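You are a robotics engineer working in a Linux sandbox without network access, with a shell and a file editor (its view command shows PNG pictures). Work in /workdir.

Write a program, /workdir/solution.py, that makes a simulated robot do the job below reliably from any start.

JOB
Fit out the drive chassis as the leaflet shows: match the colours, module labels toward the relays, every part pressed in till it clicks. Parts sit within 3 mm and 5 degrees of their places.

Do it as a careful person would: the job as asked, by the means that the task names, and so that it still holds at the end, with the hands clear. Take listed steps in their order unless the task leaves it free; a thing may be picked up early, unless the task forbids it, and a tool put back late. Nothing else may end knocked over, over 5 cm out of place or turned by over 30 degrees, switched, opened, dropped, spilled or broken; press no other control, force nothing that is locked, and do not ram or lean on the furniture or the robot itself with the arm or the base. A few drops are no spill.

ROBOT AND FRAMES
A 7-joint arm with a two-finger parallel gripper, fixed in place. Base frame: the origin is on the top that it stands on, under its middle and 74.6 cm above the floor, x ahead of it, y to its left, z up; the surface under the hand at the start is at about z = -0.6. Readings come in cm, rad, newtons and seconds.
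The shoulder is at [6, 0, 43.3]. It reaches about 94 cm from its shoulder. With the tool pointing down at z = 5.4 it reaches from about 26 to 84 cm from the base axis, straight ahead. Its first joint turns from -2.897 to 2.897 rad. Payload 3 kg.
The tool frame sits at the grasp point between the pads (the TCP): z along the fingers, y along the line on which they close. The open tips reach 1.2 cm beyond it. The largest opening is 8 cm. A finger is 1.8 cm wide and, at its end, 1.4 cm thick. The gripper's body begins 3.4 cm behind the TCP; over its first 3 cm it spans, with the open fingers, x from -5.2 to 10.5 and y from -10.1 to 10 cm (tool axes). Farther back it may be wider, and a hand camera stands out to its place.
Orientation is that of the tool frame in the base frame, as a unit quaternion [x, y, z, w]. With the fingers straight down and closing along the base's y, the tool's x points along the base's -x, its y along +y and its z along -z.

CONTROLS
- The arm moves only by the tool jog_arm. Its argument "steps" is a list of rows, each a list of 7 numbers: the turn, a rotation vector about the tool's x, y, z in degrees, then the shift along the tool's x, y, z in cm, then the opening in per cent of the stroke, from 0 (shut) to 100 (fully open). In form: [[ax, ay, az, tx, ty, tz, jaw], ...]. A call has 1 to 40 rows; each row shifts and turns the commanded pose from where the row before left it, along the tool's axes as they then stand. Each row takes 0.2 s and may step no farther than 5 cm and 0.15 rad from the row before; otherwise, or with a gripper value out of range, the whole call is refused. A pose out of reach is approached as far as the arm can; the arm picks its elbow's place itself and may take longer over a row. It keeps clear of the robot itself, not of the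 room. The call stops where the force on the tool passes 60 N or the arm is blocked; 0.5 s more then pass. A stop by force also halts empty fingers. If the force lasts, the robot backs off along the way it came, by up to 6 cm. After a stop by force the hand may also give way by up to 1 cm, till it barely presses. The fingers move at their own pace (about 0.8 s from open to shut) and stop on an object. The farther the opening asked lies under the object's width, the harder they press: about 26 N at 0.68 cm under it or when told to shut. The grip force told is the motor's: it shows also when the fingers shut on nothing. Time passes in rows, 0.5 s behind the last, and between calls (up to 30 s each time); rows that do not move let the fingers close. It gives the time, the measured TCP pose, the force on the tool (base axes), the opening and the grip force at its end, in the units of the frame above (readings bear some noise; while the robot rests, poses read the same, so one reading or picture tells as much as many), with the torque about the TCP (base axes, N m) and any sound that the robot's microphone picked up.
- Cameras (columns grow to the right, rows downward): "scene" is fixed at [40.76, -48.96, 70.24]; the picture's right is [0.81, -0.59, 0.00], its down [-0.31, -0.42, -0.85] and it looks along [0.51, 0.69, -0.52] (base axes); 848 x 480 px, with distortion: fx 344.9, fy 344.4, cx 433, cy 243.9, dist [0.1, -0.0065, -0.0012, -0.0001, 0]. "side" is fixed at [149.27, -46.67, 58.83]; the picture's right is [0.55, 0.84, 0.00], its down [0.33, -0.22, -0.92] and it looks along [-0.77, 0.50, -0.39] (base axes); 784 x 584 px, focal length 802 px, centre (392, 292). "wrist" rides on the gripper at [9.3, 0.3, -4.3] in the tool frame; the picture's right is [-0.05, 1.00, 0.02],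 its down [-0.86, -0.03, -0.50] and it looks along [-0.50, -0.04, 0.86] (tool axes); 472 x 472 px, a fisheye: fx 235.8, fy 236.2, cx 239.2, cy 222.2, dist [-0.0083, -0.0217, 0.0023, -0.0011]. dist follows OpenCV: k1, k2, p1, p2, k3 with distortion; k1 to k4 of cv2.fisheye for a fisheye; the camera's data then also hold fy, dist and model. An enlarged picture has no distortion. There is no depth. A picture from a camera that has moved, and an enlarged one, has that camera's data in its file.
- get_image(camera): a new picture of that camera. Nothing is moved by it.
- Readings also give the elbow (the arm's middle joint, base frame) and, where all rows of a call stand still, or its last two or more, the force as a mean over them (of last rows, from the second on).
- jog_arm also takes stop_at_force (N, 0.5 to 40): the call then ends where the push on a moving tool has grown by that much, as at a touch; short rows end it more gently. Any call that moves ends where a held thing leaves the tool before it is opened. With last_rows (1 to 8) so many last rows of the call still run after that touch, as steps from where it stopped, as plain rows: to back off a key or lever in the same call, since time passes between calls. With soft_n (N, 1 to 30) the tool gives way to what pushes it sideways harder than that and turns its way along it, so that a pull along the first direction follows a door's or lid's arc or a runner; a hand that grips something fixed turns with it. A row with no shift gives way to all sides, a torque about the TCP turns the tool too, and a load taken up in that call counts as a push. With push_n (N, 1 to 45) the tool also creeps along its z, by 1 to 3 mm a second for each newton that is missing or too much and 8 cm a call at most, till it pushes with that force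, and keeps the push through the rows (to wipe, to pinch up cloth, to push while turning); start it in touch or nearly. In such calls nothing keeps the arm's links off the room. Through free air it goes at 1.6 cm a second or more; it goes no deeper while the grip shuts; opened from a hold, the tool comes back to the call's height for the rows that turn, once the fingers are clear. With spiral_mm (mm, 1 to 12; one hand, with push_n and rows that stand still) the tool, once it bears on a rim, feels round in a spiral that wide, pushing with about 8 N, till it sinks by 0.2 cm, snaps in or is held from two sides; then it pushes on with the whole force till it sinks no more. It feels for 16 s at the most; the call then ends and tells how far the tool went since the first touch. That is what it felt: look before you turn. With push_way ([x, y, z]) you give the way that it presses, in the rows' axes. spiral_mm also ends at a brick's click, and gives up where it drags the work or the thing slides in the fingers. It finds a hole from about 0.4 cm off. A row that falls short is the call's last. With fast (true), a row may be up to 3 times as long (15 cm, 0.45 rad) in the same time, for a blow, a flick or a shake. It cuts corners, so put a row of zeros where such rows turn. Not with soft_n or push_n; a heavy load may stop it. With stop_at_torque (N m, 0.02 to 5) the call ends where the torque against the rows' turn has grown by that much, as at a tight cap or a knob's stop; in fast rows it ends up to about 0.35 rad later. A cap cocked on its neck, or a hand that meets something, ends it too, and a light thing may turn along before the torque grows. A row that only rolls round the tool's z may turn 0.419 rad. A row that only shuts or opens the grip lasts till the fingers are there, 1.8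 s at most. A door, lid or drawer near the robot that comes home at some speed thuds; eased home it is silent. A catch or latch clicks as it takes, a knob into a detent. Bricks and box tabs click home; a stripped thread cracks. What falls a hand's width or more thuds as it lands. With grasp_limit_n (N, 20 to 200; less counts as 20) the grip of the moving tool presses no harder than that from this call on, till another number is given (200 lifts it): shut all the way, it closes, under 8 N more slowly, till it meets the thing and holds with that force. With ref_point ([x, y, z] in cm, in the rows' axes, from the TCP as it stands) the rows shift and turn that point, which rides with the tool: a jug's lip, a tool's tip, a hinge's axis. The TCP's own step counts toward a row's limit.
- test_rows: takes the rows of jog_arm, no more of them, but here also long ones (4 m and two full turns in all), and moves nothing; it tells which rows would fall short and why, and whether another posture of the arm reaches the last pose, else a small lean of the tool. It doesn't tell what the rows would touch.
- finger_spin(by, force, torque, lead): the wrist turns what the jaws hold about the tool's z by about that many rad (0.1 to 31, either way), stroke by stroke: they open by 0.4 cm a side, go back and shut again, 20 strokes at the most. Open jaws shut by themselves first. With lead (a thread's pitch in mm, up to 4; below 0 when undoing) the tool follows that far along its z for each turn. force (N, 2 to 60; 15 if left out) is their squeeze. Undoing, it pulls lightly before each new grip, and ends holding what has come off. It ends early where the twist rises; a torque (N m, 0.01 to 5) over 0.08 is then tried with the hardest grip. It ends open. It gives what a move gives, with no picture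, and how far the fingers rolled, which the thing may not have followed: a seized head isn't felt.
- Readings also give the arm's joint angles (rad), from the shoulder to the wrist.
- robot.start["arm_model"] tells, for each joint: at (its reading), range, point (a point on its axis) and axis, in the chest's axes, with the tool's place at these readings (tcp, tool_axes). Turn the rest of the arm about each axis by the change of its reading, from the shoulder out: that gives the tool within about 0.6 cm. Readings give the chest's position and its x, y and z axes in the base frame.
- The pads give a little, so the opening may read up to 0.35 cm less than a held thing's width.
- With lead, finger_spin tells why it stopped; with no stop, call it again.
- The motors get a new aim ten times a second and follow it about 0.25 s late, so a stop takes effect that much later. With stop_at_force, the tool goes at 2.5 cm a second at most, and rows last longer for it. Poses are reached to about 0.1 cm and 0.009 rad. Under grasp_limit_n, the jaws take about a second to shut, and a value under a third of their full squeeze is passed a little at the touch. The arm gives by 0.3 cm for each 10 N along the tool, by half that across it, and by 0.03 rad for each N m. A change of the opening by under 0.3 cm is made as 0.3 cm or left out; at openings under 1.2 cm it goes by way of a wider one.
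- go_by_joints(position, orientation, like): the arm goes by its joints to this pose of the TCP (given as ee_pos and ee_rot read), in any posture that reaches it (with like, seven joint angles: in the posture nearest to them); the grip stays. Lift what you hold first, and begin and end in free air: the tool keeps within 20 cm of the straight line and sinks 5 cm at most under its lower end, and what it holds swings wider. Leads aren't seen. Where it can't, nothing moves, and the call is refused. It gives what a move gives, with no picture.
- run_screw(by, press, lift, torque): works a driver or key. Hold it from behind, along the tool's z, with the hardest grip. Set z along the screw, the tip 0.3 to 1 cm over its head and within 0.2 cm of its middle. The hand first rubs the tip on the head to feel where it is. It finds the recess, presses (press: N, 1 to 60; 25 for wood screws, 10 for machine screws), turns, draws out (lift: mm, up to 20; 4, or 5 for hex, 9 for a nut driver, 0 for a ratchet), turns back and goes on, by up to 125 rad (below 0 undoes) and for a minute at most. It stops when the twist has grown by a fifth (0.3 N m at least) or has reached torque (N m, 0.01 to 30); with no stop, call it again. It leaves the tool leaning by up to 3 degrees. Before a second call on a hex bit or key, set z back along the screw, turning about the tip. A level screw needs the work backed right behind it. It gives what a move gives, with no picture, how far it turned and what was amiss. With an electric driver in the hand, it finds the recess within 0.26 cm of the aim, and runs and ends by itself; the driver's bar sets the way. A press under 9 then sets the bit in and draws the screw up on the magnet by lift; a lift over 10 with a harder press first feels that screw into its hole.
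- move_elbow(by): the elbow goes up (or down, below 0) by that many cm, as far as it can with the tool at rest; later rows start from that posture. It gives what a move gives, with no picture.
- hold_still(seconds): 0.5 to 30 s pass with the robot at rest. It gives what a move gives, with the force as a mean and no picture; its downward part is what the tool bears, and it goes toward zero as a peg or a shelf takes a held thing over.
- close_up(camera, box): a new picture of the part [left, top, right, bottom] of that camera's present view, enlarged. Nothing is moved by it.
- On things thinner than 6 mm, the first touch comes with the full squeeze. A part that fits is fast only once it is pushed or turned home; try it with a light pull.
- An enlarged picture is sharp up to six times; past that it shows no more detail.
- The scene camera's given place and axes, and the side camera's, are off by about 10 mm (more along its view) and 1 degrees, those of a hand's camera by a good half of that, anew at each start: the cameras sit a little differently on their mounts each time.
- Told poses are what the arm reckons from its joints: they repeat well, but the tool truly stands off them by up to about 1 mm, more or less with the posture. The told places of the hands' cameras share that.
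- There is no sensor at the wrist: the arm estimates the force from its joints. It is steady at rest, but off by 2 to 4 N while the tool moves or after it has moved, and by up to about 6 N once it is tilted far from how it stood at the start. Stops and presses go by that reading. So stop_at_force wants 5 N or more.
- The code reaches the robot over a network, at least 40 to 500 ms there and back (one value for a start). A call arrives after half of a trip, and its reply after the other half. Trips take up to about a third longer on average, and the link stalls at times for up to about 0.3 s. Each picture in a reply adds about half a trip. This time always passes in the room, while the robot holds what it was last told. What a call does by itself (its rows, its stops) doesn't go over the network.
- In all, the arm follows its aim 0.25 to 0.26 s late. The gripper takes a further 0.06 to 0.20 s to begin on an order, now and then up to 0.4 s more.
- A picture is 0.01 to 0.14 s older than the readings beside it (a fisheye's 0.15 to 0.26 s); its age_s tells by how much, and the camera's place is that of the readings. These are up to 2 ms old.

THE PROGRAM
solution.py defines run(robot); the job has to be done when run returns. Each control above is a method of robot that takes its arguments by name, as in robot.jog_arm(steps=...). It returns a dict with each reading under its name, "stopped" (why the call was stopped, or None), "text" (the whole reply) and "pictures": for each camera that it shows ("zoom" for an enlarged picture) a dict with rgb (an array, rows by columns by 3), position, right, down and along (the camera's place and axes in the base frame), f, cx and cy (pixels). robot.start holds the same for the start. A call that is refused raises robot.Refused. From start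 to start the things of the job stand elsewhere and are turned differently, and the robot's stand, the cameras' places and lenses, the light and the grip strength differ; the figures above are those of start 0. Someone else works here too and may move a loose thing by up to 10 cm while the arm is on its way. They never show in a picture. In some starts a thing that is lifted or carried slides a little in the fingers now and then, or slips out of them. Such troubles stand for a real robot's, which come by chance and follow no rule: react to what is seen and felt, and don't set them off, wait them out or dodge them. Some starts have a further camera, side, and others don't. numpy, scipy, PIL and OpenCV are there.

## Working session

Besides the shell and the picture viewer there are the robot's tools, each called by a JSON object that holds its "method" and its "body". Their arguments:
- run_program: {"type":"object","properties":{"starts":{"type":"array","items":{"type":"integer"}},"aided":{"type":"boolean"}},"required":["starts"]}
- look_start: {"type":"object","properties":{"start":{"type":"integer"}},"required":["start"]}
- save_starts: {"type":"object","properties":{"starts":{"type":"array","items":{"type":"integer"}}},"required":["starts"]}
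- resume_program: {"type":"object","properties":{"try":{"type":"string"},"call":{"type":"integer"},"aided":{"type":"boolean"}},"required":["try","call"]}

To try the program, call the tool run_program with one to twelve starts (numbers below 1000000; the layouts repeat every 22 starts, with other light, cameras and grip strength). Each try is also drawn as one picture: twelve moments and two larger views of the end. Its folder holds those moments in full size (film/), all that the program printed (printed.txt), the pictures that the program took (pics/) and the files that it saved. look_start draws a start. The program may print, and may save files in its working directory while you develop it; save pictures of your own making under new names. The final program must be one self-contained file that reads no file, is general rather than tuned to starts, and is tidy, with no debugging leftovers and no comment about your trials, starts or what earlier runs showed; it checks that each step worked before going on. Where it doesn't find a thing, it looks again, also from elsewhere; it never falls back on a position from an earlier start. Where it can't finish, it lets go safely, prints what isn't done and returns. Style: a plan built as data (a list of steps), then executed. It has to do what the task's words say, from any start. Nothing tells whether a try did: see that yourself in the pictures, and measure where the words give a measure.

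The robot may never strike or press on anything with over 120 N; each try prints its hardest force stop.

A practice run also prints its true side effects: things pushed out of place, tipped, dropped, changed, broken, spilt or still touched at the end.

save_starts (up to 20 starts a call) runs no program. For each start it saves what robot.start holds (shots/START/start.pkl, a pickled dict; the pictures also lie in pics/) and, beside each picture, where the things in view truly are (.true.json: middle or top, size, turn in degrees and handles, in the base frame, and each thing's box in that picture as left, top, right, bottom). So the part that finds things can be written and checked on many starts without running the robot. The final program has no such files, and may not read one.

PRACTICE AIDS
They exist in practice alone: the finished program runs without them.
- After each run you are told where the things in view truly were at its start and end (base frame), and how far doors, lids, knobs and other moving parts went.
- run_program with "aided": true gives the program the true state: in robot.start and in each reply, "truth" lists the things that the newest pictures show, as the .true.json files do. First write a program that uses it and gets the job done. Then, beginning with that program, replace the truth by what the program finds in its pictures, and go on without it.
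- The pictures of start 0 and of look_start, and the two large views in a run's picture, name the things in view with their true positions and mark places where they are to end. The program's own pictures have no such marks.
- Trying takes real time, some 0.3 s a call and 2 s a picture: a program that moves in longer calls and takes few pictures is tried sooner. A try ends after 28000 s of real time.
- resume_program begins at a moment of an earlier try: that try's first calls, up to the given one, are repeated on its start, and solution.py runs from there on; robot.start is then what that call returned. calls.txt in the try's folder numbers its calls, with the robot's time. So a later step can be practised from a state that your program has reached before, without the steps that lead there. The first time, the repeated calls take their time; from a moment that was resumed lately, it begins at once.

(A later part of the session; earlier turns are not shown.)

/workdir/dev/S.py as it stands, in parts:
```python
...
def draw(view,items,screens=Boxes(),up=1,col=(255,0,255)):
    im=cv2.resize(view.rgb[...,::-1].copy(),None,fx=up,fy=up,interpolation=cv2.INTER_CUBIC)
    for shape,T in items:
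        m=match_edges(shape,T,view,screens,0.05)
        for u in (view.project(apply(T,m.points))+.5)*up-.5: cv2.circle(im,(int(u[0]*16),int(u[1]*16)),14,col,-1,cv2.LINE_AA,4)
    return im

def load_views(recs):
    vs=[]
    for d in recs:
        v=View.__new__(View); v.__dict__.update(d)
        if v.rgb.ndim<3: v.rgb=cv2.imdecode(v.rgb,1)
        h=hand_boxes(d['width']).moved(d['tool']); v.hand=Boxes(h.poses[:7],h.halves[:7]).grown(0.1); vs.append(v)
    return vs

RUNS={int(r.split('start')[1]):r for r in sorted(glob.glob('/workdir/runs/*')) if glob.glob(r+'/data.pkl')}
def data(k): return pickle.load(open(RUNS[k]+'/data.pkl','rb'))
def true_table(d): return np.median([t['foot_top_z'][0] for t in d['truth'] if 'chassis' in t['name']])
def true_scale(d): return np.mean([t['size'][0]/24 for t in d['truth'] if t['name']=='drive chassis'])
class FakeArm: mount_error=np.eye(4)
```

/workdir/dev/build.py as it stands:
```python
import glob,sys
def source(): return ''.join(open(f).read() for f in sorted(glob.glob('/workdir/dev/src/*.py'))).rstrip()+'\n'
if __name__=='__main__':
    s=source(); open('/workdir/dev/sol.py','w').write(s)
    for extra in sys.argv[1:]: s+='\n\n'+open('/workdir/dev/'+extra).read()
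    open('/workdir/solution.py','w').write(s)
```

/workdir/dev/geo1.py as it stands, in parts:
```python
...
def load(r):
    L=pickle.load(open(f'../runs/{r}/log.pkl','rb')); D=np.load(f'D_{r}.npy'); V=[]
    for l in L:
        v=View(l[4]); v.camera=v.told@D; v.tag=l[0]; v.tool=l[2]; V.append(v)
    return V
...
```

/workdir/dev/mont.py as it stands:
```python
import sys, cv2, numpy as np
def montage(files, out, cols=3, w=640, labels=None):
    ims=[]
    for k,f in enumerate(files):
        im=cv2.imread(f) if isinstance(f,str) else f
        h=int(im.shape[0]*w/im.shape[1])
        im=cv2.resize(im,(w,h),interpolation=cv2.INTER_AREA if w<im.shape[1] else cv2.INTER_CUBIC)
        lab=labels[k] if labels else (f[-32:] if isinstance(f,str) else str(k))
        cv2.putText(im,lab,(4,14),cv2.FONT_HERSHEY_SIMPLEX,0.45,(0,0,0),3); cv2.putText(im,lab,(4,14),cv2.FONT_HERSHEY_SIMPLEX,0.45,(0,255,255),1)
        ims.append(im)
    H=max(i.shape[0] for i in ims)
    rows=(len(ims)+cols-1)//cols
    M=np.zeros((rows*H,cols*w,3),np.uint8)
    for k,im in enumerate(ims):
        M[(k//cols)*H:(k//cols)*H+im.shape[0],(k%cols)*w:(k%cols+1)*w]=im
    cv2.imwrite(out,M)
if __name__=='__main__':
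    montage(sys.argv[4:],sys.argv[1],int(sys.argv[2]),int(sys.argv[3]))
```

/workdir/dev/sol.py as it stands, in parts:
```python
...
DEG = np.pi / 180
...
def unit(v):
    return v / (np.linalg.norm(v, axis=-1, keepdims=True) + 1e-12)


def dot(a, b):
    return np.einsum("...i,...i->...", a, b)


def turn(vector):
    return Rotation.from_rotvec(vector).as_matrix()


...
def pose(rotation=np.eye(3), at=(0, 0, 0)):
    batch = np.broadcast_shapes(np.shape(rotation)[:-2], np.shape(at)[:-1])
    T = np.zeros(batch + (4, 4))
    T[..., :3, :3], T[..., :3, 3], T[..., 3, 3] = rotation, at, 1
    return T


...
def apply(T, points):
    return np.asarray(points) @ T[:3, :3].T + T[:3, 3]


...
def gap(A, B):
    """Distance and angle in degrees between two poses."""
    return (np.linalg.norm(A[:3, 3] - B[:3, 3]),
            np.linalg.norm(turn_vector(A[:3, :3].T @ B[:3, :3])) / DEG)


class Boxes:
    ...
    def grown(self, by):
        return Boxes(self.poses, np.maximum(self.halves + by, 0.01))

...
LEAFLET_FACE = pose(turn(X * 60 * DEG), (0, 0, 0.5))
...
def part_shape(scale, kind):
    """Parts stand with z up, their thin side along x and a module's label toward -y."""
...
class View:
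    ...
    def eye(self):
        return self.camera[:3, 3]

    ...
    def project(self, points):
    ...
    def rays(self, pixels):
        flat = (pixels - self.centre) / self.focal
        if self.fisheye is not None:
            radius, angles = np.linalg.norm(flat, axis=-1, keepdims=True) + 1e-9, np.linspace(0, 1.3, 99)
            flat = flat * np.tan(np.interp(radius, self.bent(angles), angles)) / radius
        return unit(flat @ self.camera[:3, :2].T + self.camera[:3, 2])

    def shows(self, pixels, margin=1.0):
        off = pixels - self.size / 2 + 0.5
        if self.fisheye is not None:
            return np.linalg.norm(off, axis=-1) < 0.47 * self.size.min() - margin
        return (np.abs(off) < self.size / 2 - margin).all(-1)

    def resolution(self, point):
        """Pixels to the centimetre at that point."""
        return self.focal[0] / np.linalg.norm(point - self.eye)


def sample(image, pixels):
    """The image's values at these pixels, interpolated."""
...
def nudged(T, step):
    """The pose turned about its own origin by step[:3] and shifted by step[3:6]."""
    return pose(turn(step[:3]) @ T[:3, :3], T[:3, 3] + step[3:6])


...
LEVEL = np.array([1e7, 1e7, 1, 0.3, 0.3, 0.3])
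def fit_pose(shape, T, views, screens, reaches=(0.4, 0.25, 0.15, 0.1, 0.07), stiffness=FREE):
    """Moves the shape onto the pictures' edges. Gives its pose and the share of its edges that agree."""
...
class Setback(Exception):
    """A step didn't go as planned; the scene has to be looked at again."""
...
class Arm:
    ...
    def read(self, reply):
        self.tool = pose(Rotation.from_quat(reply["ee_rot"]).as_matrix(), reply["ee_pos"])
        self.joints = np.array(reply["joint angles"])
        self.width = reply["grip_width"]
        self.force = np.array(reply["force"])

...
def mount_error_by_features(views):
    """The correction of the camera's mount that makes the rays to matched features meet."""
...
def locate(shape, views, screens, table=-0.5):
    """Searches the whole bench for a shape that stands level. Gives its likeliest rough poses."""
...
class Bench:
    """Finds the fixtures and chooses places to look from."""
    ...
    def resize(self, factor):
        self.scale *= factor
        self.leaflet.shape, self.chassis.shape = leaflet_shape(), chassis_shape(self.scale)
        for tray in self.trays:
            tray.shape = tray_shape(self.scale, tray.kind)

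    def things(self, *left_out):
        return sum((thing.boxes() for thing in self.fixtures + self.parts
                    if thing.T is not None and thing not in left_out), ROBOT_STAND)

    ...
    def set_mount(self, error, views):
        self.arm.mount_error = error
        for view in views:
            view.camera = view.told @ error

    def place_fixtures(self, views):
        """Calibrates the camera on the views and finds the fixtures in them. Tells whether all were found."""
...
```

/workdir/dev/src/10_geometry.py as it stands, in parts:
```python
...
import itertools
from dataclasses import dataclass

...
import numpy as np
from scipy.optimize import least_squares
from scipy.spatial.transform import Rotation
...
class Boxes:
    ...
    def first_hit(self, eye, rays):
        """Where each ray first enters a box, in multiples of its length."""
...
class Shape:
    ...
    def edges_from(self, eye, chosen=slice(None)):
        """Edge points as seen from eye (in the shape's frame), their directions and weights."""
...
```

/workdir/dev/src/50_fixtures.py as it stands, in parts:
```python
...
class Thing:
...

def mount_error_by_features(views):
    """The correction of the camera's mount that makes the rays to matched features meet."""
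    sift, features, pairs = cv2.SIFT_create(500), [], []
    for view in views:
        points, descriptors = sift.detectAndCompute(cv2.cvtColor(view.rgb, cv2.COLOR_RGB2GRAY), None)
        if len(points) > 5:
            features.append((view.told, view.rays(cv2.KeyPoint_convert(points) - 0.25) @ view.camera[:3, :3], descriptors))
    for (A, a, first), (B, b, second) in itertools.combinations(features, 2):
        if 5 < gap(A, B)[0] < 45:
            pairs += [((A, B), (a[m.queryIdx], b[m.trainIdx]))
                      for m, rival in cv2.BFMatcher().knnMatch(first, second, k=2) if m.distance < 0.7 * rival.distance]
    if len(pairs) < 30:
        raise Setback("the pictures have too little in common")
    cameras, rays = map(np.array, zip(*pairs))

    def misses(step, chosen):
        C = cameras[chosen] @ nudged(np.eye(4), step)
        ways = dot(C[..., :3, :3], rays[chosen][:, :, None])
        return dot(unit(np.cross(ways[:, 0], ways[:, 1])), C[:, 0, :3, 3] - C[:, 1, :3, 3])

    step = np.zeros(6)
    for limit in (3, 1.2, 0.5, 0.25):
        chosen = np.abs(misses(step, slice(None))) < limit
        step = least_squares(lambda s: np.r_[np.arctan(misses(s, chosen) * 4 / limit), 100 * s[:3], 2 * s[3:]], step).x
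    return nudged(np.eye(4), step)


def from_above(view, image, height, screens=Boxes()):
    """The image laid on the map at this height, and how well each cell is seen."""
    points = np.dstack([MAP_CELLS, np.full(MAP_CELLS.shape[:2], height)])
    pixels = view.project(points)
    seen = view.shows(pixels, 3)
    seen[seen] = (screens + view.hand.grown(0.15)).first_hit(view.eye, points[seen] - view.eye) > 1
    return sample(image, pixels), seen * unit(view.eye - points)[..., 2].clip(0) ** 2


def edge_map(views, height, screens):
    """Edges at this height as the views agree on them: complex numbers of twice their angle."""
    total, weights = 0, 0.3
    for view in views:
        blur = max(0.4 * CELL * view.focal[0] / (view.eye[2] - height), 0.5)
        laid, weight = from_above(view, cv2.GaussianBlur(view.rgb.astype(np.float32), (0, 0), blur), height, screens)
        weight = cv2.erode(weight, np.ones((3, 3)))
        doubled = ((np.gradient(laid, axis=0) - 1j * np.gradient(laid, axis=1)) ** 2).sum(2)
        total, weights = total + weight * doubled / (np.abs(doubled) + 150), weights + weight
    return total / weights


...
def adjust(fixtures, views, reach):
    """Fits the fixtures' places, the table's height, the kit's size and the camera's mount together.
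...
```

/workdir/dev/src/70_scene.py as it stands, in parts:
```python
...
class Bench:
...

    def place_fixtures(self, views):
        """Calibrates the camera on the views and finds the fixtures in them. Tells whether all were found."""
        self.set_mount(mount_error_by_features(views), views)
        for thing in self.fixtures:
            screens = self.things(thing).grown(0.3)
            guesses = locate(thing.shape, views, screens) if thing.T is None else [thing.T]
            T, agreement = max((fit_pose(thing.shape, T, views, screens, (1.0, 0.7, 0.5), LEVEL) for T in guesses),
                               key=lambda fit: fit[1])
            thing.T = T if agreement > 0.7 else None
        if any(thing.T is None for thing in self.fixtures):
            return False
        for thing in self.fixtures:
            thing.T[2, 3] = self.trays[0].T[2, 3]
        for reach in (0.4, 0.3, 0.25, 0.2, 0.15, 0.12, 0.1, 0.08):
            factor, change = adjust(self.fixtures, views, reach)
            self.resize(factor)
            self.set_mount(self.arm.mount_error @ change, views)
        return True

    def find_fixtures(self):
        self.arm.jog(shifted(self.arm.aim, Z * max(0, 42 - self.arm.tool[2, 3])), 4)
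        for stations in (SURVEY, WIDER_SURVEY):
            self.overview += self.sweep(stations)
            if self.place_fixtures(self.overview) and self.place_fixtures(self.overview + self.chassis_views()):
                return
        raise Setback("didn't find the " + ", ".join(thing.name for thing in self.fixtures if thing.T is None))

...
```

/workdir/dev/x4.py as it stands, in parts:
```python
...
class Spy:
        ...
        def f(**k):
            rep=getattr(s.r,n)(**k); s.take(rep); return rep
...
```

View /workdir/pics/m1.png

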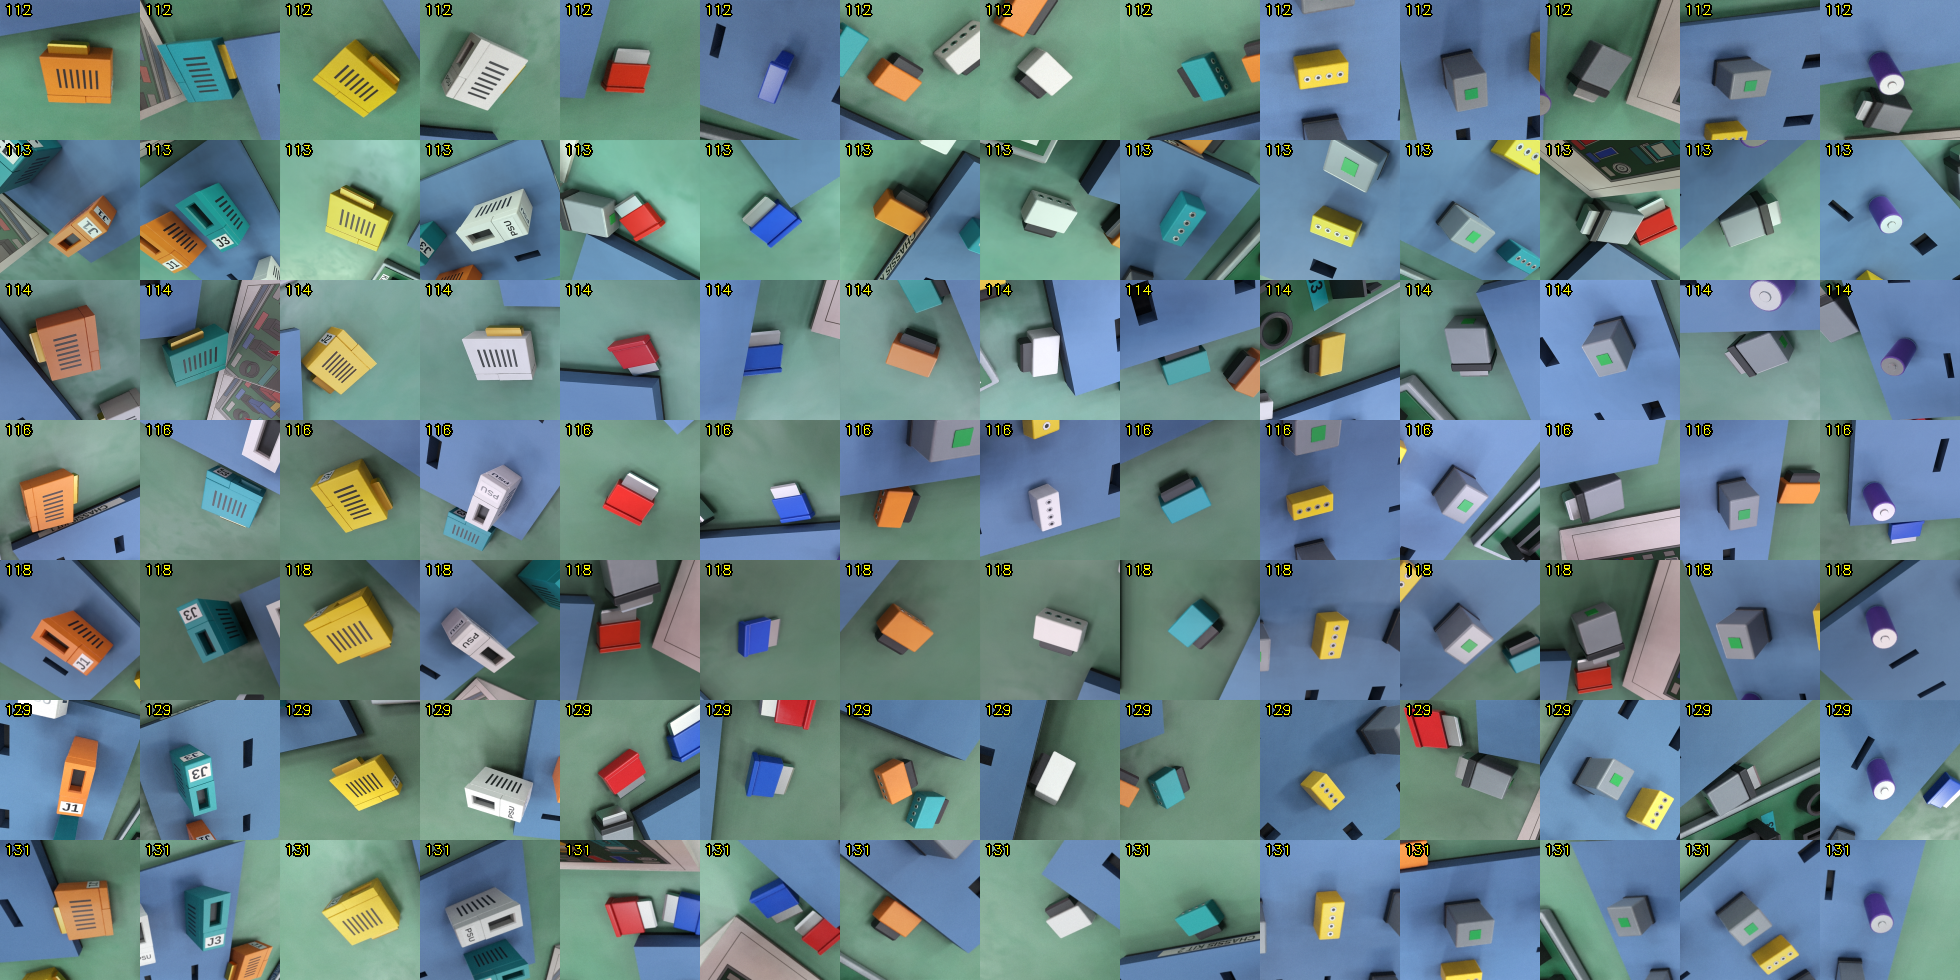

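```bash
cd /workdir/dev
cat > t4.py <<'EOF'
from S import *
from multiprocessing import Pool
def one(k):
    d=data(k); b=Bench(FakeArm()); vs=load_views(d['survey']); t=time.time()
    ok=b.place_fixtures(vs)
    if 'chassis' in d: ok=ok and b.place_fixtures(vs+load_views(d['chassis']))
    ag=[round(fit_pose(t.shape,t.T,vs,b.things(t).grown(.3),(.5,),LEVEL)[1],2) for t in b.fixtures]
    print(k,ok,true_table(d),round(b.table,2),round(true_scale(d),4),round(b.scale,4),ag,round(time.time()-t),flush=True)
    pickle.dump(([t.T for t in b.fixtures],b.scale,b.arm.mount_error),open(RUNS[k]+'/fix.pkl','wb'))
if __name__=='__main__': Pool(2).map(one,[int(a) for a in sys.argv[1:]] or list(RUNS))
EOF
cat >> S.py <<'EOF'
def bench(k):
    d=data(k); b=Bench(FakeArm()); b.overview=load_views(d['survey']); b.cs=load_views(d.get('chassis',[]))
    b.close=[(x,load_views(v)) for x,v in d['parts']]; b.truth=d['truth']
    Ts,s,D=pickle.load(open(RUNS[k]+'/fix.pkl','rb')); b.resize(s/b.scale); b.set_mount(D,b.overview+b.cs+[v for _,vs in b.close for v in vs])
    for t,T in zip(b.fixtures,Ts): t.T=T
    return b
def kind_colour(n):
    k=[k for k in ('relay','module','plug','fuse','battery') if k in n][0]
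    return k,{'relay':'grey','battery':'purple'}.get(k,n.split()[0])
EOF
export OMP_NUM_THREADS=1 OPENBLAS_NUM_THREADS=1; python3 t4.py
cat > t5.py <<'EOF'
from S import *
rows={}
for k in RUNS:
    b=bench(k)
    if not b.close: continue
    g=np.array([(x,y,0) for x in np.arange(-20,20.1,1) for y in np.arange(1,29.1,1)]); P=apply(b.leaflet.T@LEAFLET_FACE,g); n=(b.leaflet.T@LEAFLET_FACE)[:3,2]
    W=[]
    for v in b.overview:
        px=v.project(P); ok=v.shows(px)&(unit(v.eye-P)@n>.3)
        if ok.sum()<100: continue
        c=sample(v.rgb,px[ok]).astype(float); c=c[(c.min(1)>np.percentile(c.min(1),50))&(c.max(1)<250)]
        if len(c)>20: m=np.median(c,0); W.append(m/m.mean())
    W=np.array(W); w=np.median(W,0); print(k,w,W.std(0),len(W))
EOF
python3 t5.py
```

```text
111 True -0.5 -0.54 0.9542 0.9571 [np.float64(0.99), np.float64(0.9), np.float64(0.94), np.float64(0.92)] 13
110 True -0.6 -0.62 0.9667 0.9677 [np.float64(0.99), np.float64(0.89), np.float64(0.98), np.float64(0.94)] 14
113 True -0.8 -0.8 0.9458 0.946 [np.float64(0.99), np.float64(0.9), np.float64(0.89), np.float64(0.94)] 13
112 True -0.6 -0.58 0.9958 0.9946 [np.float64(0.78), np.float64(0.86), np.float64(1.0), np.float64(0.93)] 14
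114 True -0.9 -0.95 0.9583 0.9604 [np.float64(0.98), np.float64(0.91), np.float64(0.99), np.float64(0.98)] 14
116 True 0.0 -0.0 0.9625 0.962 [np.float64(0.98), np.float64(0.93), np.float64(0.97), np.float64(0.93)] 14
115 True -0.6 -0.25 0.9917 0.994 [np.float64(0.95), np.float64(0.87), np.float64(0.95), np.float64(0.91)] 9
117 True -0.5 -0.52 0.9583 0.959 [np.float64(0.98), np.float64(0.89), np.float64(0.91), np.float64(0.93)] 13
118 True -0.3 -0.31 0.9625 0.9641 [np.float64(0.96), np.float64(0.84), np.float64(0.91), np.float64(0.94)] 13
129 True -0.3 -0.31 0.9708 0.9697 [np.float64(0.97), np.float64(0.87), np.float64(0.88), np.float64(0.95)] 14
119 True -0.6 -0.62 0.9667 0.9679 [np.float64(1.0), np.float64(0.88), np.float64(0.88), np.float64(0.93)] 14
131 True -0.2 -0.26 0.9292 0.9283 [np.float64(0.97), np.float64(0.82), np.float64(0.92), np.float64(0.91)] 13
110 [1.039 1.035 0.924] [0.01  0.011 0.02 ] 14
112 [0.945 1.017 1.038] [0.004 0.001 0.003] 7
111 [0.986 0.994 1.019] [0.012 0.014 0.009] 14
113 [0.999 1.009 0.984] [0.016 0.02  0.016] 16
114 [1.025 0.989 0.986] [0.012 0.009 0.02 ] 15
116 [1.045 0.981 0.977] [0.012 0.017 0.028] 16
117 [1.046 0.974 0.972] [0.016 0.02  0.011] 16
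118 [1.045 0.961 0.994] [0.007 0.008 0.01 ] 12
119 [1.042 0.969 0.988] [0.017 0.012 0.013] 12multiprocessing.pool.RemoteTraceback: 
"""
Traceback (most recent call last):
ValueError: not enough values to unpack (expected 2, got 0)

During handling of the above exception, another exception occurred:

Traceback (most recent call last):
  File "/workdir/dev/t4.py", line 7, in one
    ag=[round(fit_pose(t.shape,t.T,vs,b.things(t).grown(.3),(.5,),LEVEL)[1],2) for t in b.fixtures]
              ~~~~~~~~^^^^^^^^^^^^^^^^^^^^^^^^^^^^^^^^^^^^^^^^^^^^^^^^^^
  File "/workdir/dev/sol.py", line 465, in fit_pose
    matches = [match_edges(shape, T, view, screens, reach) for view in views]
               ~~~~~~~~~~~^^^^^^^^^^^^^^^^^^^^^^^^^^^^^^^^
  File "/workdir/dev/sol.py", line 419, in match_edges
    points, along, weight = shape.edges_from(apply(inverse(T), view.eye))
                                                   ~~~~~~~^^^
  File "/workdir/dev/sol.py", line 44, in inverse
    return np.linalg.inv(T)
           ~~~~~~~~~~~~~^^^
numpy.linalg.LinAlgError: 0-dimensional array given. Array must be at least two-dimensional
"""

The above exception was the direct cause of the following exception:

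Traceback (most recent call last):
  File "/workdir/dev/t4.py", line 10, in <module>
    if __name__=='__main__': Pool(2).map(one,[int(a) for a in sys.argv[1:]] or list(RUNS))
                             ~~~~~~~~~~~^^^^^^^^^^^^^^^^^^^^^^^^^^^^^^^^^^^^^^^^^^^^^^^^^^
numpy.linalg.LinAlgError: 0-dimensional array given. Array must be at least two-dimensional
Traceback (most recent call last):
  File "/workdir/dev/t5.py", line 4, in <module>
    b=bench(k)
  File "/workdir/dev/S.py", line 30, in bench
    Ts,s,D=pickle.load(open(RUNS[k]+'/fix.pkl','rb')); b.resize(s/b.scale); b.set_mount(D,b.overview+b.cs+[v for _,vs in b.close for v in vs])
                       ~~~~^^^^^^^^^^^^^^^^^^^^^^^^^
FileNotFoundError: [Errno 2] No such file or directory: '/workdir/runs/010_start122/fix.pkl'
```

```bash
cd /workdir/dev
cat > t1.py <<'EOF'
from S import *
ims=[]
for k in map(int,sys.argv[1:]):
    d=data(k); b=Bench(FakeArm()); vs=load_views(d['survey']); b.set_mount(mount_error_by_features(vs),vs); print(k,b.arm.mount_error[:3,3],[(t['centre'],t['yaw']) for t in d['truth'] if 'leaflet' in t['name']])
    for th in b.fixtures:
        scr=b.things(th).grown(.3); fits=[fit_pose(th.shape,T,vs,scr,(1,.7,.5),LEVEL) for T in locate(th.shape,vs,scr)]
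        th.T,a=max(fits,key=lambda f:f[1]); print(' ',th.kind,th.T[:3,3],np.array([f[1] for f in fits]))
    ims+=[draw(v,[(th.shape,th.T) for th in b.fixtures[:1]]) for v in (vs[3],vs[6],vs[7],vs[15])]
montage(ims,'../pics/m1.png',4,440)
EOF
python3 t1.py 122 112 125
```

```text
122 [ 0.202 -0.811  0.079] [([17.5, 26.8, 12.9], 127.0)]
  leaflet [ 32.965 -15.309  -0.523] [0.592 0.483 0.552 0.36  0.402 0.672]
  chassis [40.738 43.387 -0.912] [0.912 0.629 0.608 0.493 0.426 0.406]
  module tray [54.656 19.401 -0.748] [0.907 0.857 0.755 0.724 0.517 0.491]
  plug tray [21.868 62.2   -0.75 ] [0.969 0.671 0.614 0.474 0.509 0.388]
112 [0.214 0.728 0.424] [([12.7, 25.5, 12.7], 125.0)]
  leaflet [ 31.609 -18.022  -1.311] [0.745 0.608 0.789 0.374 0.    0.669]
  chassis [36.252 42.135 -0.86 ] [0.865 0.586 0.307 0.289 0.258 0.236]
  module tray [51.007 23.263 -0.478] [0.861 0.718 0.679 0.659 0.432 0.424]
  plug tray [20.415 61.234 -0.182] [0.875 0.625 0.513 0.521 0.463 0.39 ]
125 [-0.279 -0.224  0.575] [([25.4, 5.3, 13.3], 96.0)]
  leaflet [92.831 24.674 -0.581] [0.    0.593 0.    0.59  0.    0.571]
  chassis [55.051 15.018  0.146] [0.836 0.548 0.488 0.399 0.541 0.443]
  module tray [ 56.389 -11.288   0.821] [0.808 0.674 0.52  0.475 0.634 0.651]
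  plug tray [48.824 37.533  0.763] [0.759 0.476 0.552 0.554 0.232 0.228]
```

View /workdir/pics/m1.png

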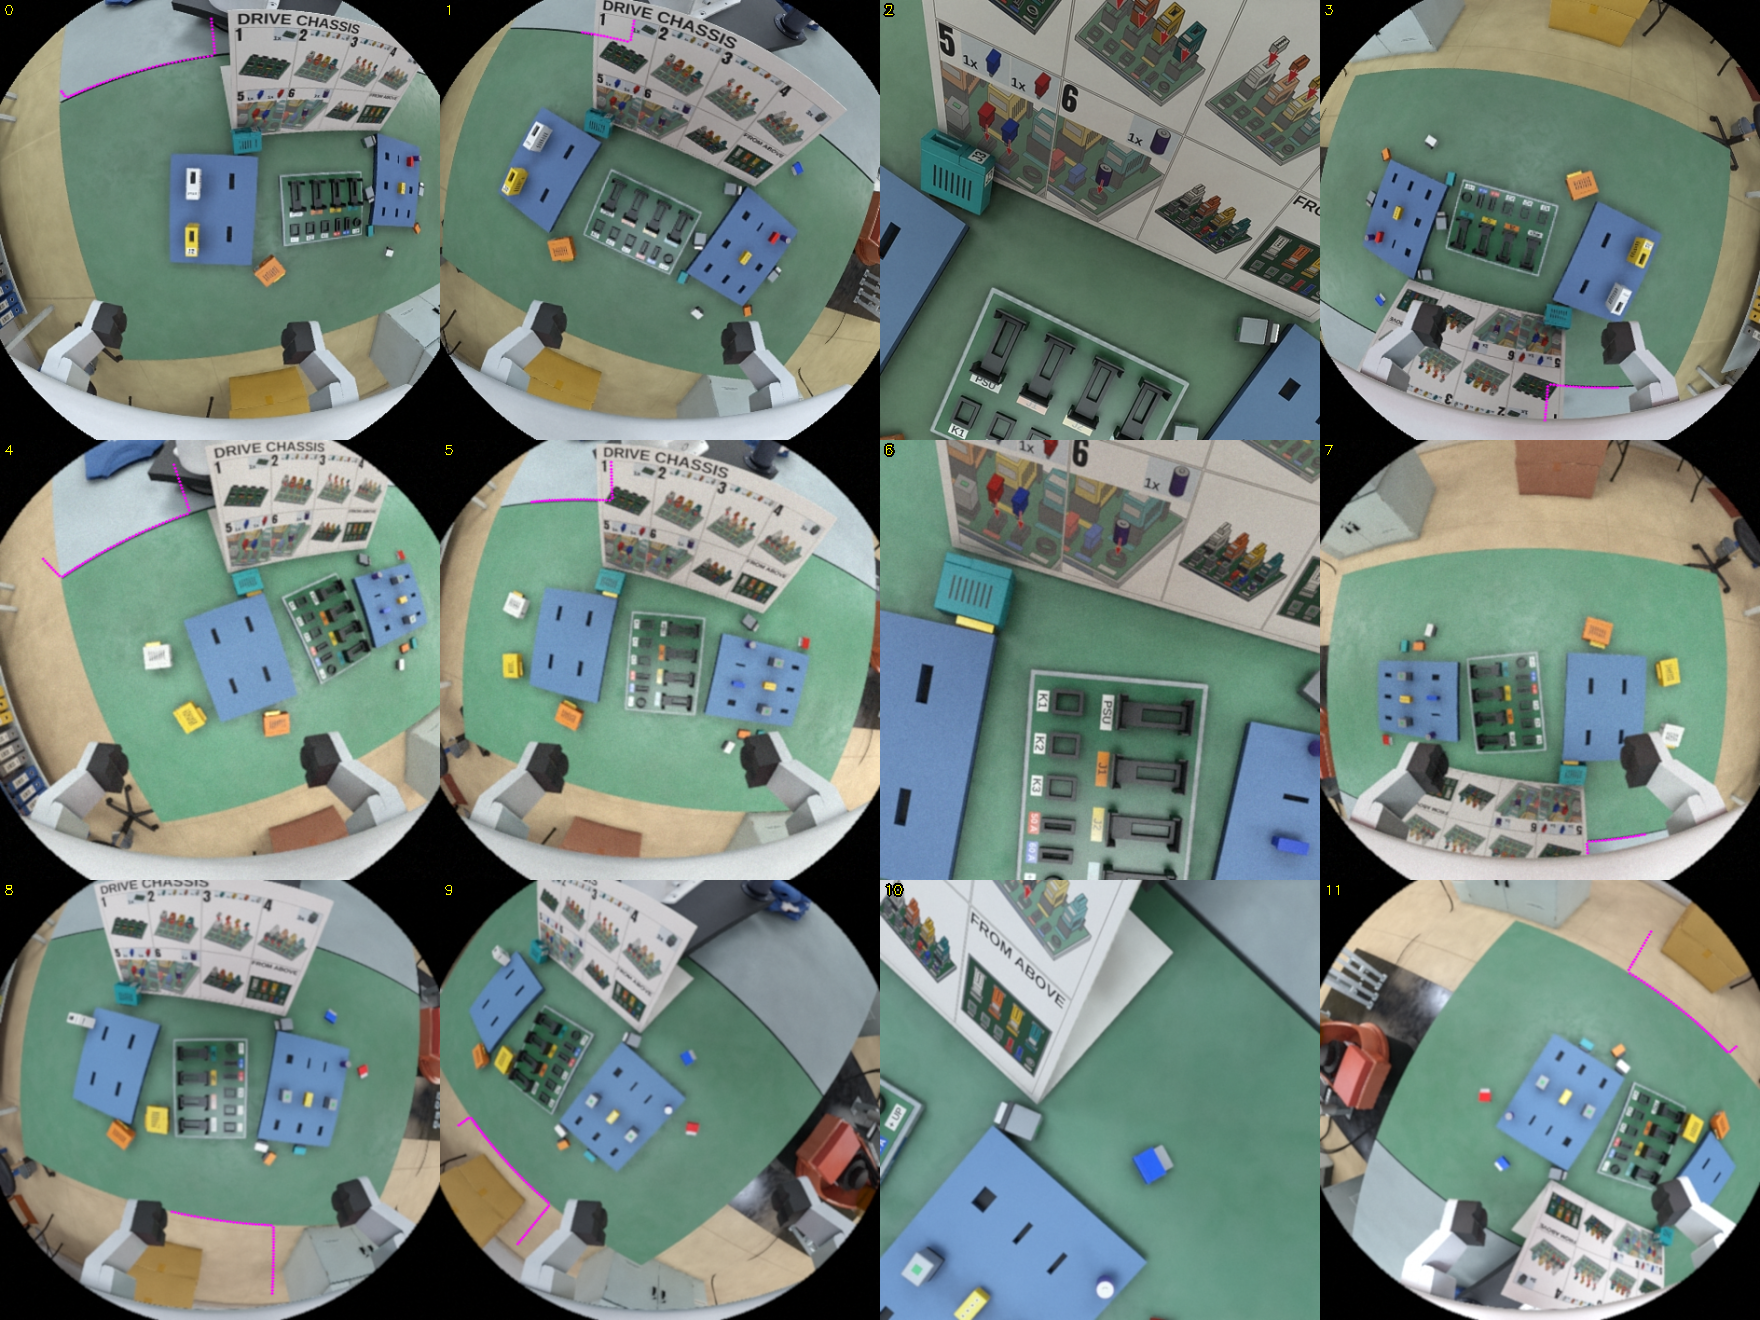

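```bash
cd /workdir/dev
python3 - <<'EOF'
p='src/50_fixtures.py'; s=open(p).read()
s=s.replace('''def mount_error_by_features(views):
    """The correction of the camera's mount that makes the rays to matched features meet."""''','''def triangulate(views):
    """The correction of the camera's mount that makes the rays to matched features meet, and where they meet."""''')
a=s.index("    def misses(step, chosen):"); b=s.index("def from_above(")
s=s[:a]+'''    def meeting(step, chosen):
        C = cameras[chosen] @ nudged(np.eye(4), step)
        a, b = dot(C[..., :3, :3], rays[chosen][:, :, None]).transpose(1, 0, 2)
        across, baseline = np.cross(a, b), C[:, 1, :3, 3] - C[:, 0, :3, 3]
        depth = dot(np.cross(baseline, b), across) / (dot(across, across) + 1e-12)
        return dot(unit(across), baseline), C[:, 0, :3, 3] + depth[:, None] * a

    step = np.zeros(6)
    for limit in (3, 1.2, 0.5, 0.25):
        chosen = np.abs(meeting(step, slice(None))[0]) < limit
        step = least_squares(lambda s: np.r_[np.arctan(meeting(s, chosen)[0] * 4 / limit), 100 * s[:3], 4 * s[3:]], step).x
    return nudged(np.eye(4), step), meeting(step, chosen)[1]


def locate_leaflet(points, table=-0.5):
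    """Rough poses of the leaflet, from the features that lie on a plane with its slope."""
    points = points[(points[:, 2] > 3) & (points[:, 2] < 26)] - (table + LEAFLET_FACE[2, 3]) * Z
    if len(points) < 10:
        raise Setback("the leaflet isn't in the pictures")
    turns = turn(np.outer(np.arange(360) * DEG, Z))
    depths = turns @ LEAFLET_FACE[:3, 2] @ points.T
    tried = depths[:, ::len(points) // 30 + 1]
    on_face = np.abs(depths[:, None] - tried[:, :, None]) < 0.35
    best = np.unravel_index(on_face.sum(2).argmax(), tried.shape)
    axes = turns[best[0]]
    middle = np.percentile(points[on_face[best]] @ axes[:, 0], (3, 97)).mean()
    return [pose(axes, axes @ (middle + aside, tried[best] / LEAFLET_FACE[1, 2], table)) for aside in np.arange(-9, 10, 1.5)]


'''+s[b:]
open(p,'w').write(s)
p='src/70_scene.py'; s=open(p).read()
a=s.index("    def place_fixtures("); b=s.index("    def find_fixtures(")
s=s[:a]+'''    def search_fixtures(self, views, features):
        def fits(thing, guesses):
            return [fit_pose(thing.shape, T, views, self.things(), (1.0, 0.7, 0.5), LEVEL) for T in guesses]

        def merit(choice):
            overlaps = sum(gap(A, B)[0] < 15 for (A, _), (B, _) in itertools.combinations(choice, 2))
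            return sum(agreement for _, agreement in choice) - overlaps

        for thing in self.fixtures:
            thing.T = None
        self.leaflet.T = max(fits(self.leaflet, locate_leaflet(features)), key=lambda fit: fit[1])[0]
        options = [fits(thing, locate(thing.shape, views, self.things())) for thing in self.fixtures[1:]]
        for thing, (T, _) in zip(self.fixtures[1:], max(itertools.product(*options), key=merit)):
            thing.T = T

    def place_fixtures(self, views):
        """Calibrates the camera on the views and finds the fixtures in them. Tells whether all are there."""
        error, features = triangulate(views)
        self.set_mount(error, views)
        self.search_fixtures(views, features)
        for thing in self.fixtures:
            thing.T[2, 3] = self.trays[0].T[2, 3]
        for reach in (0.5, 0.4, 0.3, 0.25, 0.2, 0.15, 0.1, 0.08):
            factor, change = adjust(self.fixtures, views, reach)
            self.resize(factor)
            self.set_mount(self.arm.mount_error @ change, views)
        return all(self.agreement(thing, views) > 0.65 for thing in self.fixtures)

    def agreement(self, thing, views):
        return fit_pose(thing.shape, thing.T, views, self.things(thing), (0.3,), LEVEL)[1]

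'''+s[b:]
s=s.replace('''raise Setback("didn't find the " + ", ".join(thing.name for thing in self.fixtures if thing.T is None))''','''raise Setback("the chassis, a tray or the leaflet wasn't found")''')
open(p,'w').write(s)
EOF
sed -i 's/ag=.*/ag=np.array([b.agreement(t,vs) for t in b.fixtures]); lf=[np.linalg.norm(apply(b.leaflet.T,[0,9.65,0])[:2]-t["centre"][:2]).round(2) for t in d["truth"] if "leaflet" in t["name"]][0]/; s/,ag,round/,ag,lf,round/' t4.py
export OMP_NUM_THREADS=1 OPENBLAS_NUM_THREADS=1; python3 t4.py 2>&1 | tail -20
```

```text
110 True -0.6 -0.62 0.9667 0.9677 [0.901 0.775 0.975 0.886] 0.07 19
111 True -0.5 -0.54 0.9542 0.9571 [0.976 0.771 0.912 0.866] 0.11 19
112 True -0.6 -0.58 0.9958 0.9946 [0.984 0.74  0.988 0.895] 0.19 19
113 True -0.8 -0.8 0.9458 0.946 [0.983 0.791 0.856 0.892] 0.05 19
114 True -0.9 -0.95 0.9583 0.9604 [0.963 0.788 0.981 0.925] 0.03 18
116 True 0.0 -0.0 0.9625 0.962 [0.953 0.777 0.948 0.886] 0.05 19
115 True -0.6 -0.01 0.9917 0.9937 [0.923 0.763 0.938 0.863] 0.05 8
117 True -0.5 -0.52 0.9583 0.959 [0.969 0.768 0.868 0.861] 0.05 19
118 True -0.3 -0.31 0.9625 0.9641 [0.913 0.717 0.881 0.899] 0.11 19
122 True -0.3 -0.61 0.9708 0.9691 [0.925 0.785 0.883 0.913] 0.09 8
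125 True 0.0 0.93 1.0 0.9984 [0.885 0.709 0.979 0.886] 0.09 8
119 True -0.6 -0.62 0.9667 0.9679 [0.995 0.755 0.849 0.859] 0.07 19
129 True -0.3 -0.31 0.9708 0.9697 [0.946 0.759 0.829 0.913] 0.06 19
131 True -0.2 -0.26 0.9292 0.9283 [0.93  0.694 0.896 0.854] 0.11 19
```

```bash
cd /workdir/dev
sed -i 's/self.agreement(thing, views) > 0.65/self.agreement(thing, views) > 0.7/; s/self.things(thing), (0.3,), LEVEL)/self.things(thing), (0.5,), LEVEL)/' src/70_scene.py
sed -i 's/^from dataclasses import dataclass/from dataclasses import dataclass\nfrom functools import cache/; s/^from scipy.optimize import least_squares/from scipy.optimize import least_squares\nfrom scipy.sparse import csr_matrix/' src/10_geometry.py
cat > src/60_parts.py <<'EOF'
# ---------------------------------------------------------------- finding the parts

def directions(count):
    """Unit vectors spread evenly over the sphere."""
    z, angle = np.linspace(1, -1, count), 2.39996 * np.arange(count)
    return np.c_[np.sqrt(1 - z ** 2) * np.cos(angle), np.sqrt(1 - z ** 2) * np.sin(angle), z]


def with_up(up, yaws):
    """Orientations in which the part's direction up points up, turned by these degrees."""
    side = unit(np.cross(Y if abs(up[1]) < 0.9 else Z, up))
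    return turn(np.outer(yaws, Z) * DEG) @ np.array([side, np.cross(up, side), up])


def orientations(kind, resting):
    """Orientations to try: those on one of its faces, or all. Only a module has a front and a back."""
    ups = np.array([Z, -Z, X, Y, -X, -Y]) if resting else directions(110)
    ups = ups if kind == "module" else ups[ups[:, 0] + ups[:, 1] >= 0]
    return np.concatenate([with_up(up, np.arange(0, 360, 10 if resting else 15)) for up in ups])


ASPECTS = directions(150)


@cache
def aspects(shape):
    """For each direction of view, the weights of the shape's edge points and of its skin points."""
    inner, edges, skins = shape.solids.grown(-0.06), [], []
    for eye in 20 * ASPECTS:
        points, _, weight = shape.edges_from(eye)
        edges.append(weight * (inner.first_hit(eye, points - eye) > 1))
        points, normals = shape.skin[:, :3], shape.skin[:, 3:]
        skins.append(dot(normals, unit(eye - points)).clip(0) * (inner.first_hit(eye, points - eye) > 1))
    return np.array(edges), np.array(skins)


def votes(shape, turns, centre, offsets, view, likeness):
    """How well the view's edges and colours speak for the shape, as orientations by offsets from the centre."""
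    cell, side = 1.3 * shape.spacing, 56
    sight, distance = unit(view.eye - centre), np.linalg.norm(view.eye - centre)
    axes = with_up(sight, [0])[0]
    ticks = (np.arange(side) - side // 2) * cell
    pixels = view.project(centre + ticks[None, :, None] * axes[0] + ticks[:, None, None] * axes[1])
    blur = 0.45 * cell * view.resolution(centre)
    laid = sample(cv2.GaussianBlur(view.rgb.astype(np.float32), (0, 0), blur), pixels)
    edges = doubled_edges(laid)
    layers = cv2.GaussianBlur(np.dstack([edges.real, edges.imag, 2 * likeness(laid) - 1]).astype(np.float32), (0, 0), 0.6)

    def cells(points):
        at = np.round(points[..., :2] * distance / (distance - points[..., 2:]) / cell).astype(int)
        return 3 * (at[..., 1] * side + at[..., 0])

    seen, count = axes @ turns, layers.size
    edge_weight, skin_weight = (weights[(seen[:, 2] @ ASPECTS.T).argmax(1)] for weights in aspects(shape))
    row, line = np.nonzero(edge_weight[:, ::2])
    at, along = (dot(seen[row], shape.lines[2 * line, None, k:k + 3]) for k in (0, 3))
    tangent = along[:, 0] + 1j * along[:, 1]
    doubled = edge_weight[row, 2 * line] * tangent ** 2 / (np.abs(tangent) + 1e-6)
    skin_weight = skin_weight * np.select([shape.paint == "body", shape.paint == "black"], [1, -0.5])
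    skin_row, spot = np.nonzero(skin_weight)
    columns = np.r_[cells(at), cells(at) + 1, cells(dot(seen[skin_row], shape.skin[spot, None, :3])) + 2]
    used, columns = np.unique(columns, return_inverse=True)
    templates = csr_matrix((np.r_[doubled.real, doubled.imag, skin_weight[skin_row, spot]].astype(np.float32),
                            (np.r_[row, row, skin_row], columns)), (len(turns), len(used)))
    shifts, back = np.unique(cells(offsets @ axes.T), return_inverse=True)
    return (templates @ layers.ravel()[(used[:, None] + shifts + 3 * (side + 1) * (side // 2)) % count])[:, back]


def rough_poses(shape, turns, centre, views, likeness, count):
    """The best few of these orientations, each at its best place near the centre."""
    offsets = 1.5 * shape.spacing * (np.indices((17, 17, 17)).reshape(3, -1).T - 8)
    offsets = offsets[np.linalg.norm(offsets, axis=1) < 13 * shape.spacing]
    score = sum(votes(shape, turns, centre, offsets, view, likeness) for view in views)
    best, found = score.max(1), []
    for _ in range(count):
        i = best.argmax()
        found.append(pose(turns[i], centre + offsets[score[i].argmax()]))
        best[dot(turns, turns[i]).sum(1) > 1 + 2 * np.cos(28 * DEG)] = -np.inf
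    return found


EOF
python3 - <<'EOF'
p='src/50_fixtures.py'; s=open(p).read()
s=s.replace('''def edge_map(views, height, screens):
    """Edges at this height as the views agree on them: complex numbers of twice their angle."""''','''def doubled_edges(image):
    """A colour image's edges as complex numbers of twice their angle and of a length under one."""
    doubled = ((np.gradient(image, axis=0) - 1j * np.gradient(image, axis=1)) ** 2).sum(2)
    return doubled / (np.abs(doubled) + 150)


def edge_map(views, height, screens):
    """The edges at this height, as far as the views agree on them."""''')
s=s.replace('''        doubled = ((np.gradient(laid, axis=0) - 1j * np.gradient(laid, axis=1)) ** 2).sum(2)
        total, weights = total + weight * doubled / (np.abs(doubled) + 150), weights + weight''','''        total, weights = total + weight * doubled_edges(laid), weights + weight''')
open(p,'w').write(s)
EOF
cat > t6.py <<'EOF'
from S import *
from multiprocessing import Pool
def one(k):
    b=bench(k); out=[]; t=time.time(); shapes={}
    for x,vs in b.close:
        kind,col=kind_colour(x['name']); sh=shapes.setdefault(kind,part_shape(b.scale,kind)); c=np.array(x['centre'])
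        like=lambda im:np.full(im.shape[:-1],.5)
        G=[T for r in (True,False) for T in rough_poses(sh,orientations(kind,r),c,vs,like,4)]
        F=[fit_pose(sh,T,vs,b.things()) for T in G]; T,a=max(F,key=lambda f:f[1])
        tilt=np.degrees(np.arccos(T[2,2])); yaw=np.degrees(np.arctan2(T[1,0],T[0,0]))
        bad=np.linalg.norm(T[:3,3]-c)>.25 or abs(tilt-x['tilt'])>4
        if bad: print(k,x['name'],T[:3,3]-c,round(tilt),x['tilt'],np.array([f[1] for f in F]))
        out.append((T,a,bad))
    print(k,np.array([o[1] for o in out]).round(2),round(time.time()-t),flush=True)
    pickle.dump(out,open(RUNS[k]+'/gt.pkl','wb'))
if __name__=='__main__': Pool(2).map(one,[int(a) for a in sys.argv[1:]] or list(RUNS))
EOF
export OMP_NUM_THREADS=1 OPENBLAS_NUM_THREADS=1; python3 t6.py 2>&1 | tail -40
```

```text
113 teal drive module [-0.011 -0.01   0.043] 91 0 [0.39  0.198 0.363 0.2   0.234 0.247 0.222 0.215]
113 white power module [-0.03  -0.023 -0.005] 90 0 [0.44  0.402 0.499 0.35  0.375 0.48  0.292 0.392]
113 [0.94 0.39 0.5  0.35 0.87 0.86 0.9  0.97 0.87 0.95 0.84 0.81 0.91 0.9 ] 8
112 white power module [ 0.827  0.355 -0.018] 88 90 [0.218 0.348 0.312 0.233 0.227 0.29  0.233 0.288]
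112 yellow drive module [-0.089 -0.405  0.909] 86 90 [0.26  0.221 0.277 0.224 0.262 0.227 0.252 0.276]
112 teal drive module [-1.38  -0.784 -2.668] 92 90 [0.269 0.244 0.233 0.243 0.206 0.218 0.202 0.196]
112 orange drive module [-0.01   0.395  0.641] 86 90 [0.243 0.245 0.222 0.276 0.272 0.275 0.271 0.226]
112 [0.35 0.28 0.27 0.28 0.89 0.9  0.84 0.86 0.95 0.83 0.92 0.87 0.96 0.92] 9
114 yellow drive module [-0.065  0.039 -0.012] 99 90 [0.317 0.249 0.294 0.248 0.265 0.23  0.329 0.261]
114 teal drive module [ 0.402 -0.442  0.238] 90 103 [0.199 0.184 0.284 0.202 0.24  0.234 0.211 0.243]
114 teal terminal plug [ 0.424  0.112 -0.305] 9 90 [0.44  0.424 0.461 0.642 0.572 0.425 0.419 0.475]
114 [0.34 0.96 0.33 0.28 0.89 0.9  0.64 0.9  0.89 0.95 0.94 0.88 0.88 0.96] 9
115 [] 0
116 teal drive module [-0.134 -0.263  0.136] 92 90 [0.249 0.197 0.207 0.243 0.222 0.181 0.223 0.179]
116 white power module [-0.099 -0.122 -0.039] 90 0 [0.368 0.394 0.36  0.496 0.323 0.341 0.424 0.443]
116 orange drive module [-0.314  1.358 -1.613] 97 90 [0.254 0.278 0.253 0.206 0.255 0.252 0.269 0.216]
116 [0.25 0.33 0.5  0.28 0.89 0.97 0.95 0.97 0.84 0.97 0.89 0.85 0.96 0.96] 8
117 yellow drive module [-0.141 -0.079 -0.097] 89 0 [0.308 0.18  0.304 0.202 0.284 0.237 0.225 0.348]
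117 white power module [ 0.017  0.007 -0.061] 90 0 [0.494 0.456 0.363 0.216 0.319 0.29  0.231 0.25 ]
117 [0.98 0.35 0.49 0.32 0.89 0.9  0.88 0.98 0.86 0.97 0.98 0.91 0.83 0.93] 8
118 teal drive module [ 0.056 -0.039 -0.1  ] 90 0 [0.149 0.158 0.164 0.334 0.151 0.164 0.195 0.154]
118 white power module [-0.112 -0.005 -0.071] 90 0 [0.372 0.344 0.438 0.281 0.234 0.282 0.232 0.242]
118 yellow drive module [ 0.814 -0.477  0.083] 88 90 [0.242 0.278 0.273 0.247 0.242 0.196 0.23  0.191]
118 orange drive module [ 0.119 -0.048 -0.049] 91 0 [0.309 0.386 0.286 0.288 0.244 0.326 0.328 0.177]
118 [0.33 0.44 0.28 0.39 0.78 0.84 0.86 0.91 0.96 0.83 0.94 0.89 0.93 0.79] 8
122 [] 0
125 [] 0
119 teal drive module [ 0.166 -0.    -0.051] 96 0 [0.238 0.168 0.238 0.222 0.271 0.252 0.11  0.262]
119 white power module [-0.104 -0.102 -0.307] 89 0 [0.38  0.409 0.4   0.23  0.356 0.256 0.26  0.291]
119 yellow drive module [-0.087  0.002  0.036] 91 0 [0.37  0.417 0.364 0.39  0.438 0.282 0.357 0.304]
119 [0.27 0.41 0.99 0.44 0.93 0.86 0.93 0.89 0.95 0.98 0.97 0.97 0.83 0.94] 8
129 white power module [ 0.402 -0.464  0.385] 86 15 [0.4   0.333 0.367 0.346 0.355 0.32  0.414 0.389]
129 teal drive module [ 0.048 -0.007 -0.08 ] 90 0 [0.408 0.331 0.423 0.227 0.375 0.319 0.316 0.314]
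129 yellow drive module [-0.283  0.047  0.012] 92 90 [0.279 0.226 0.308 0.315 0.276 0.201 0.329 0.222]
129 [0.93 0.96 0.88 0.82 0.96 0.98 0.88 0.41 0.99 0.91 0.92 0.42 0.9  0.33] 8
131 white power module [-0.117 -0.019 -0.052] 89 0 [0.381 0.278 0.28  0.215 0.229 0.227 0.241 0.251]
131 teal drive module [-0.418  0.44   0.377] 89 0 [0.315 0.186 0.186 0.219 0.238 0.231 0.264 0.192]
131 yellow drive module [ 0.435 -0.898 -1.786] 92 90 [0.248 0.23  0.263 0.229 0.212 0.236 0.263 0.26 ]
131 orange drive module [-0.07   1.264 -1.832] 90 103 [0.217 0.251 0.201 0.21  0.207 0.195 0.2   0.237]
131 [0.38 0.31 0.26 0.25 0.85 0.87 0.94 0.98 0.96 0.86 0.97 0.87 0.86 0.8 ] 8
```

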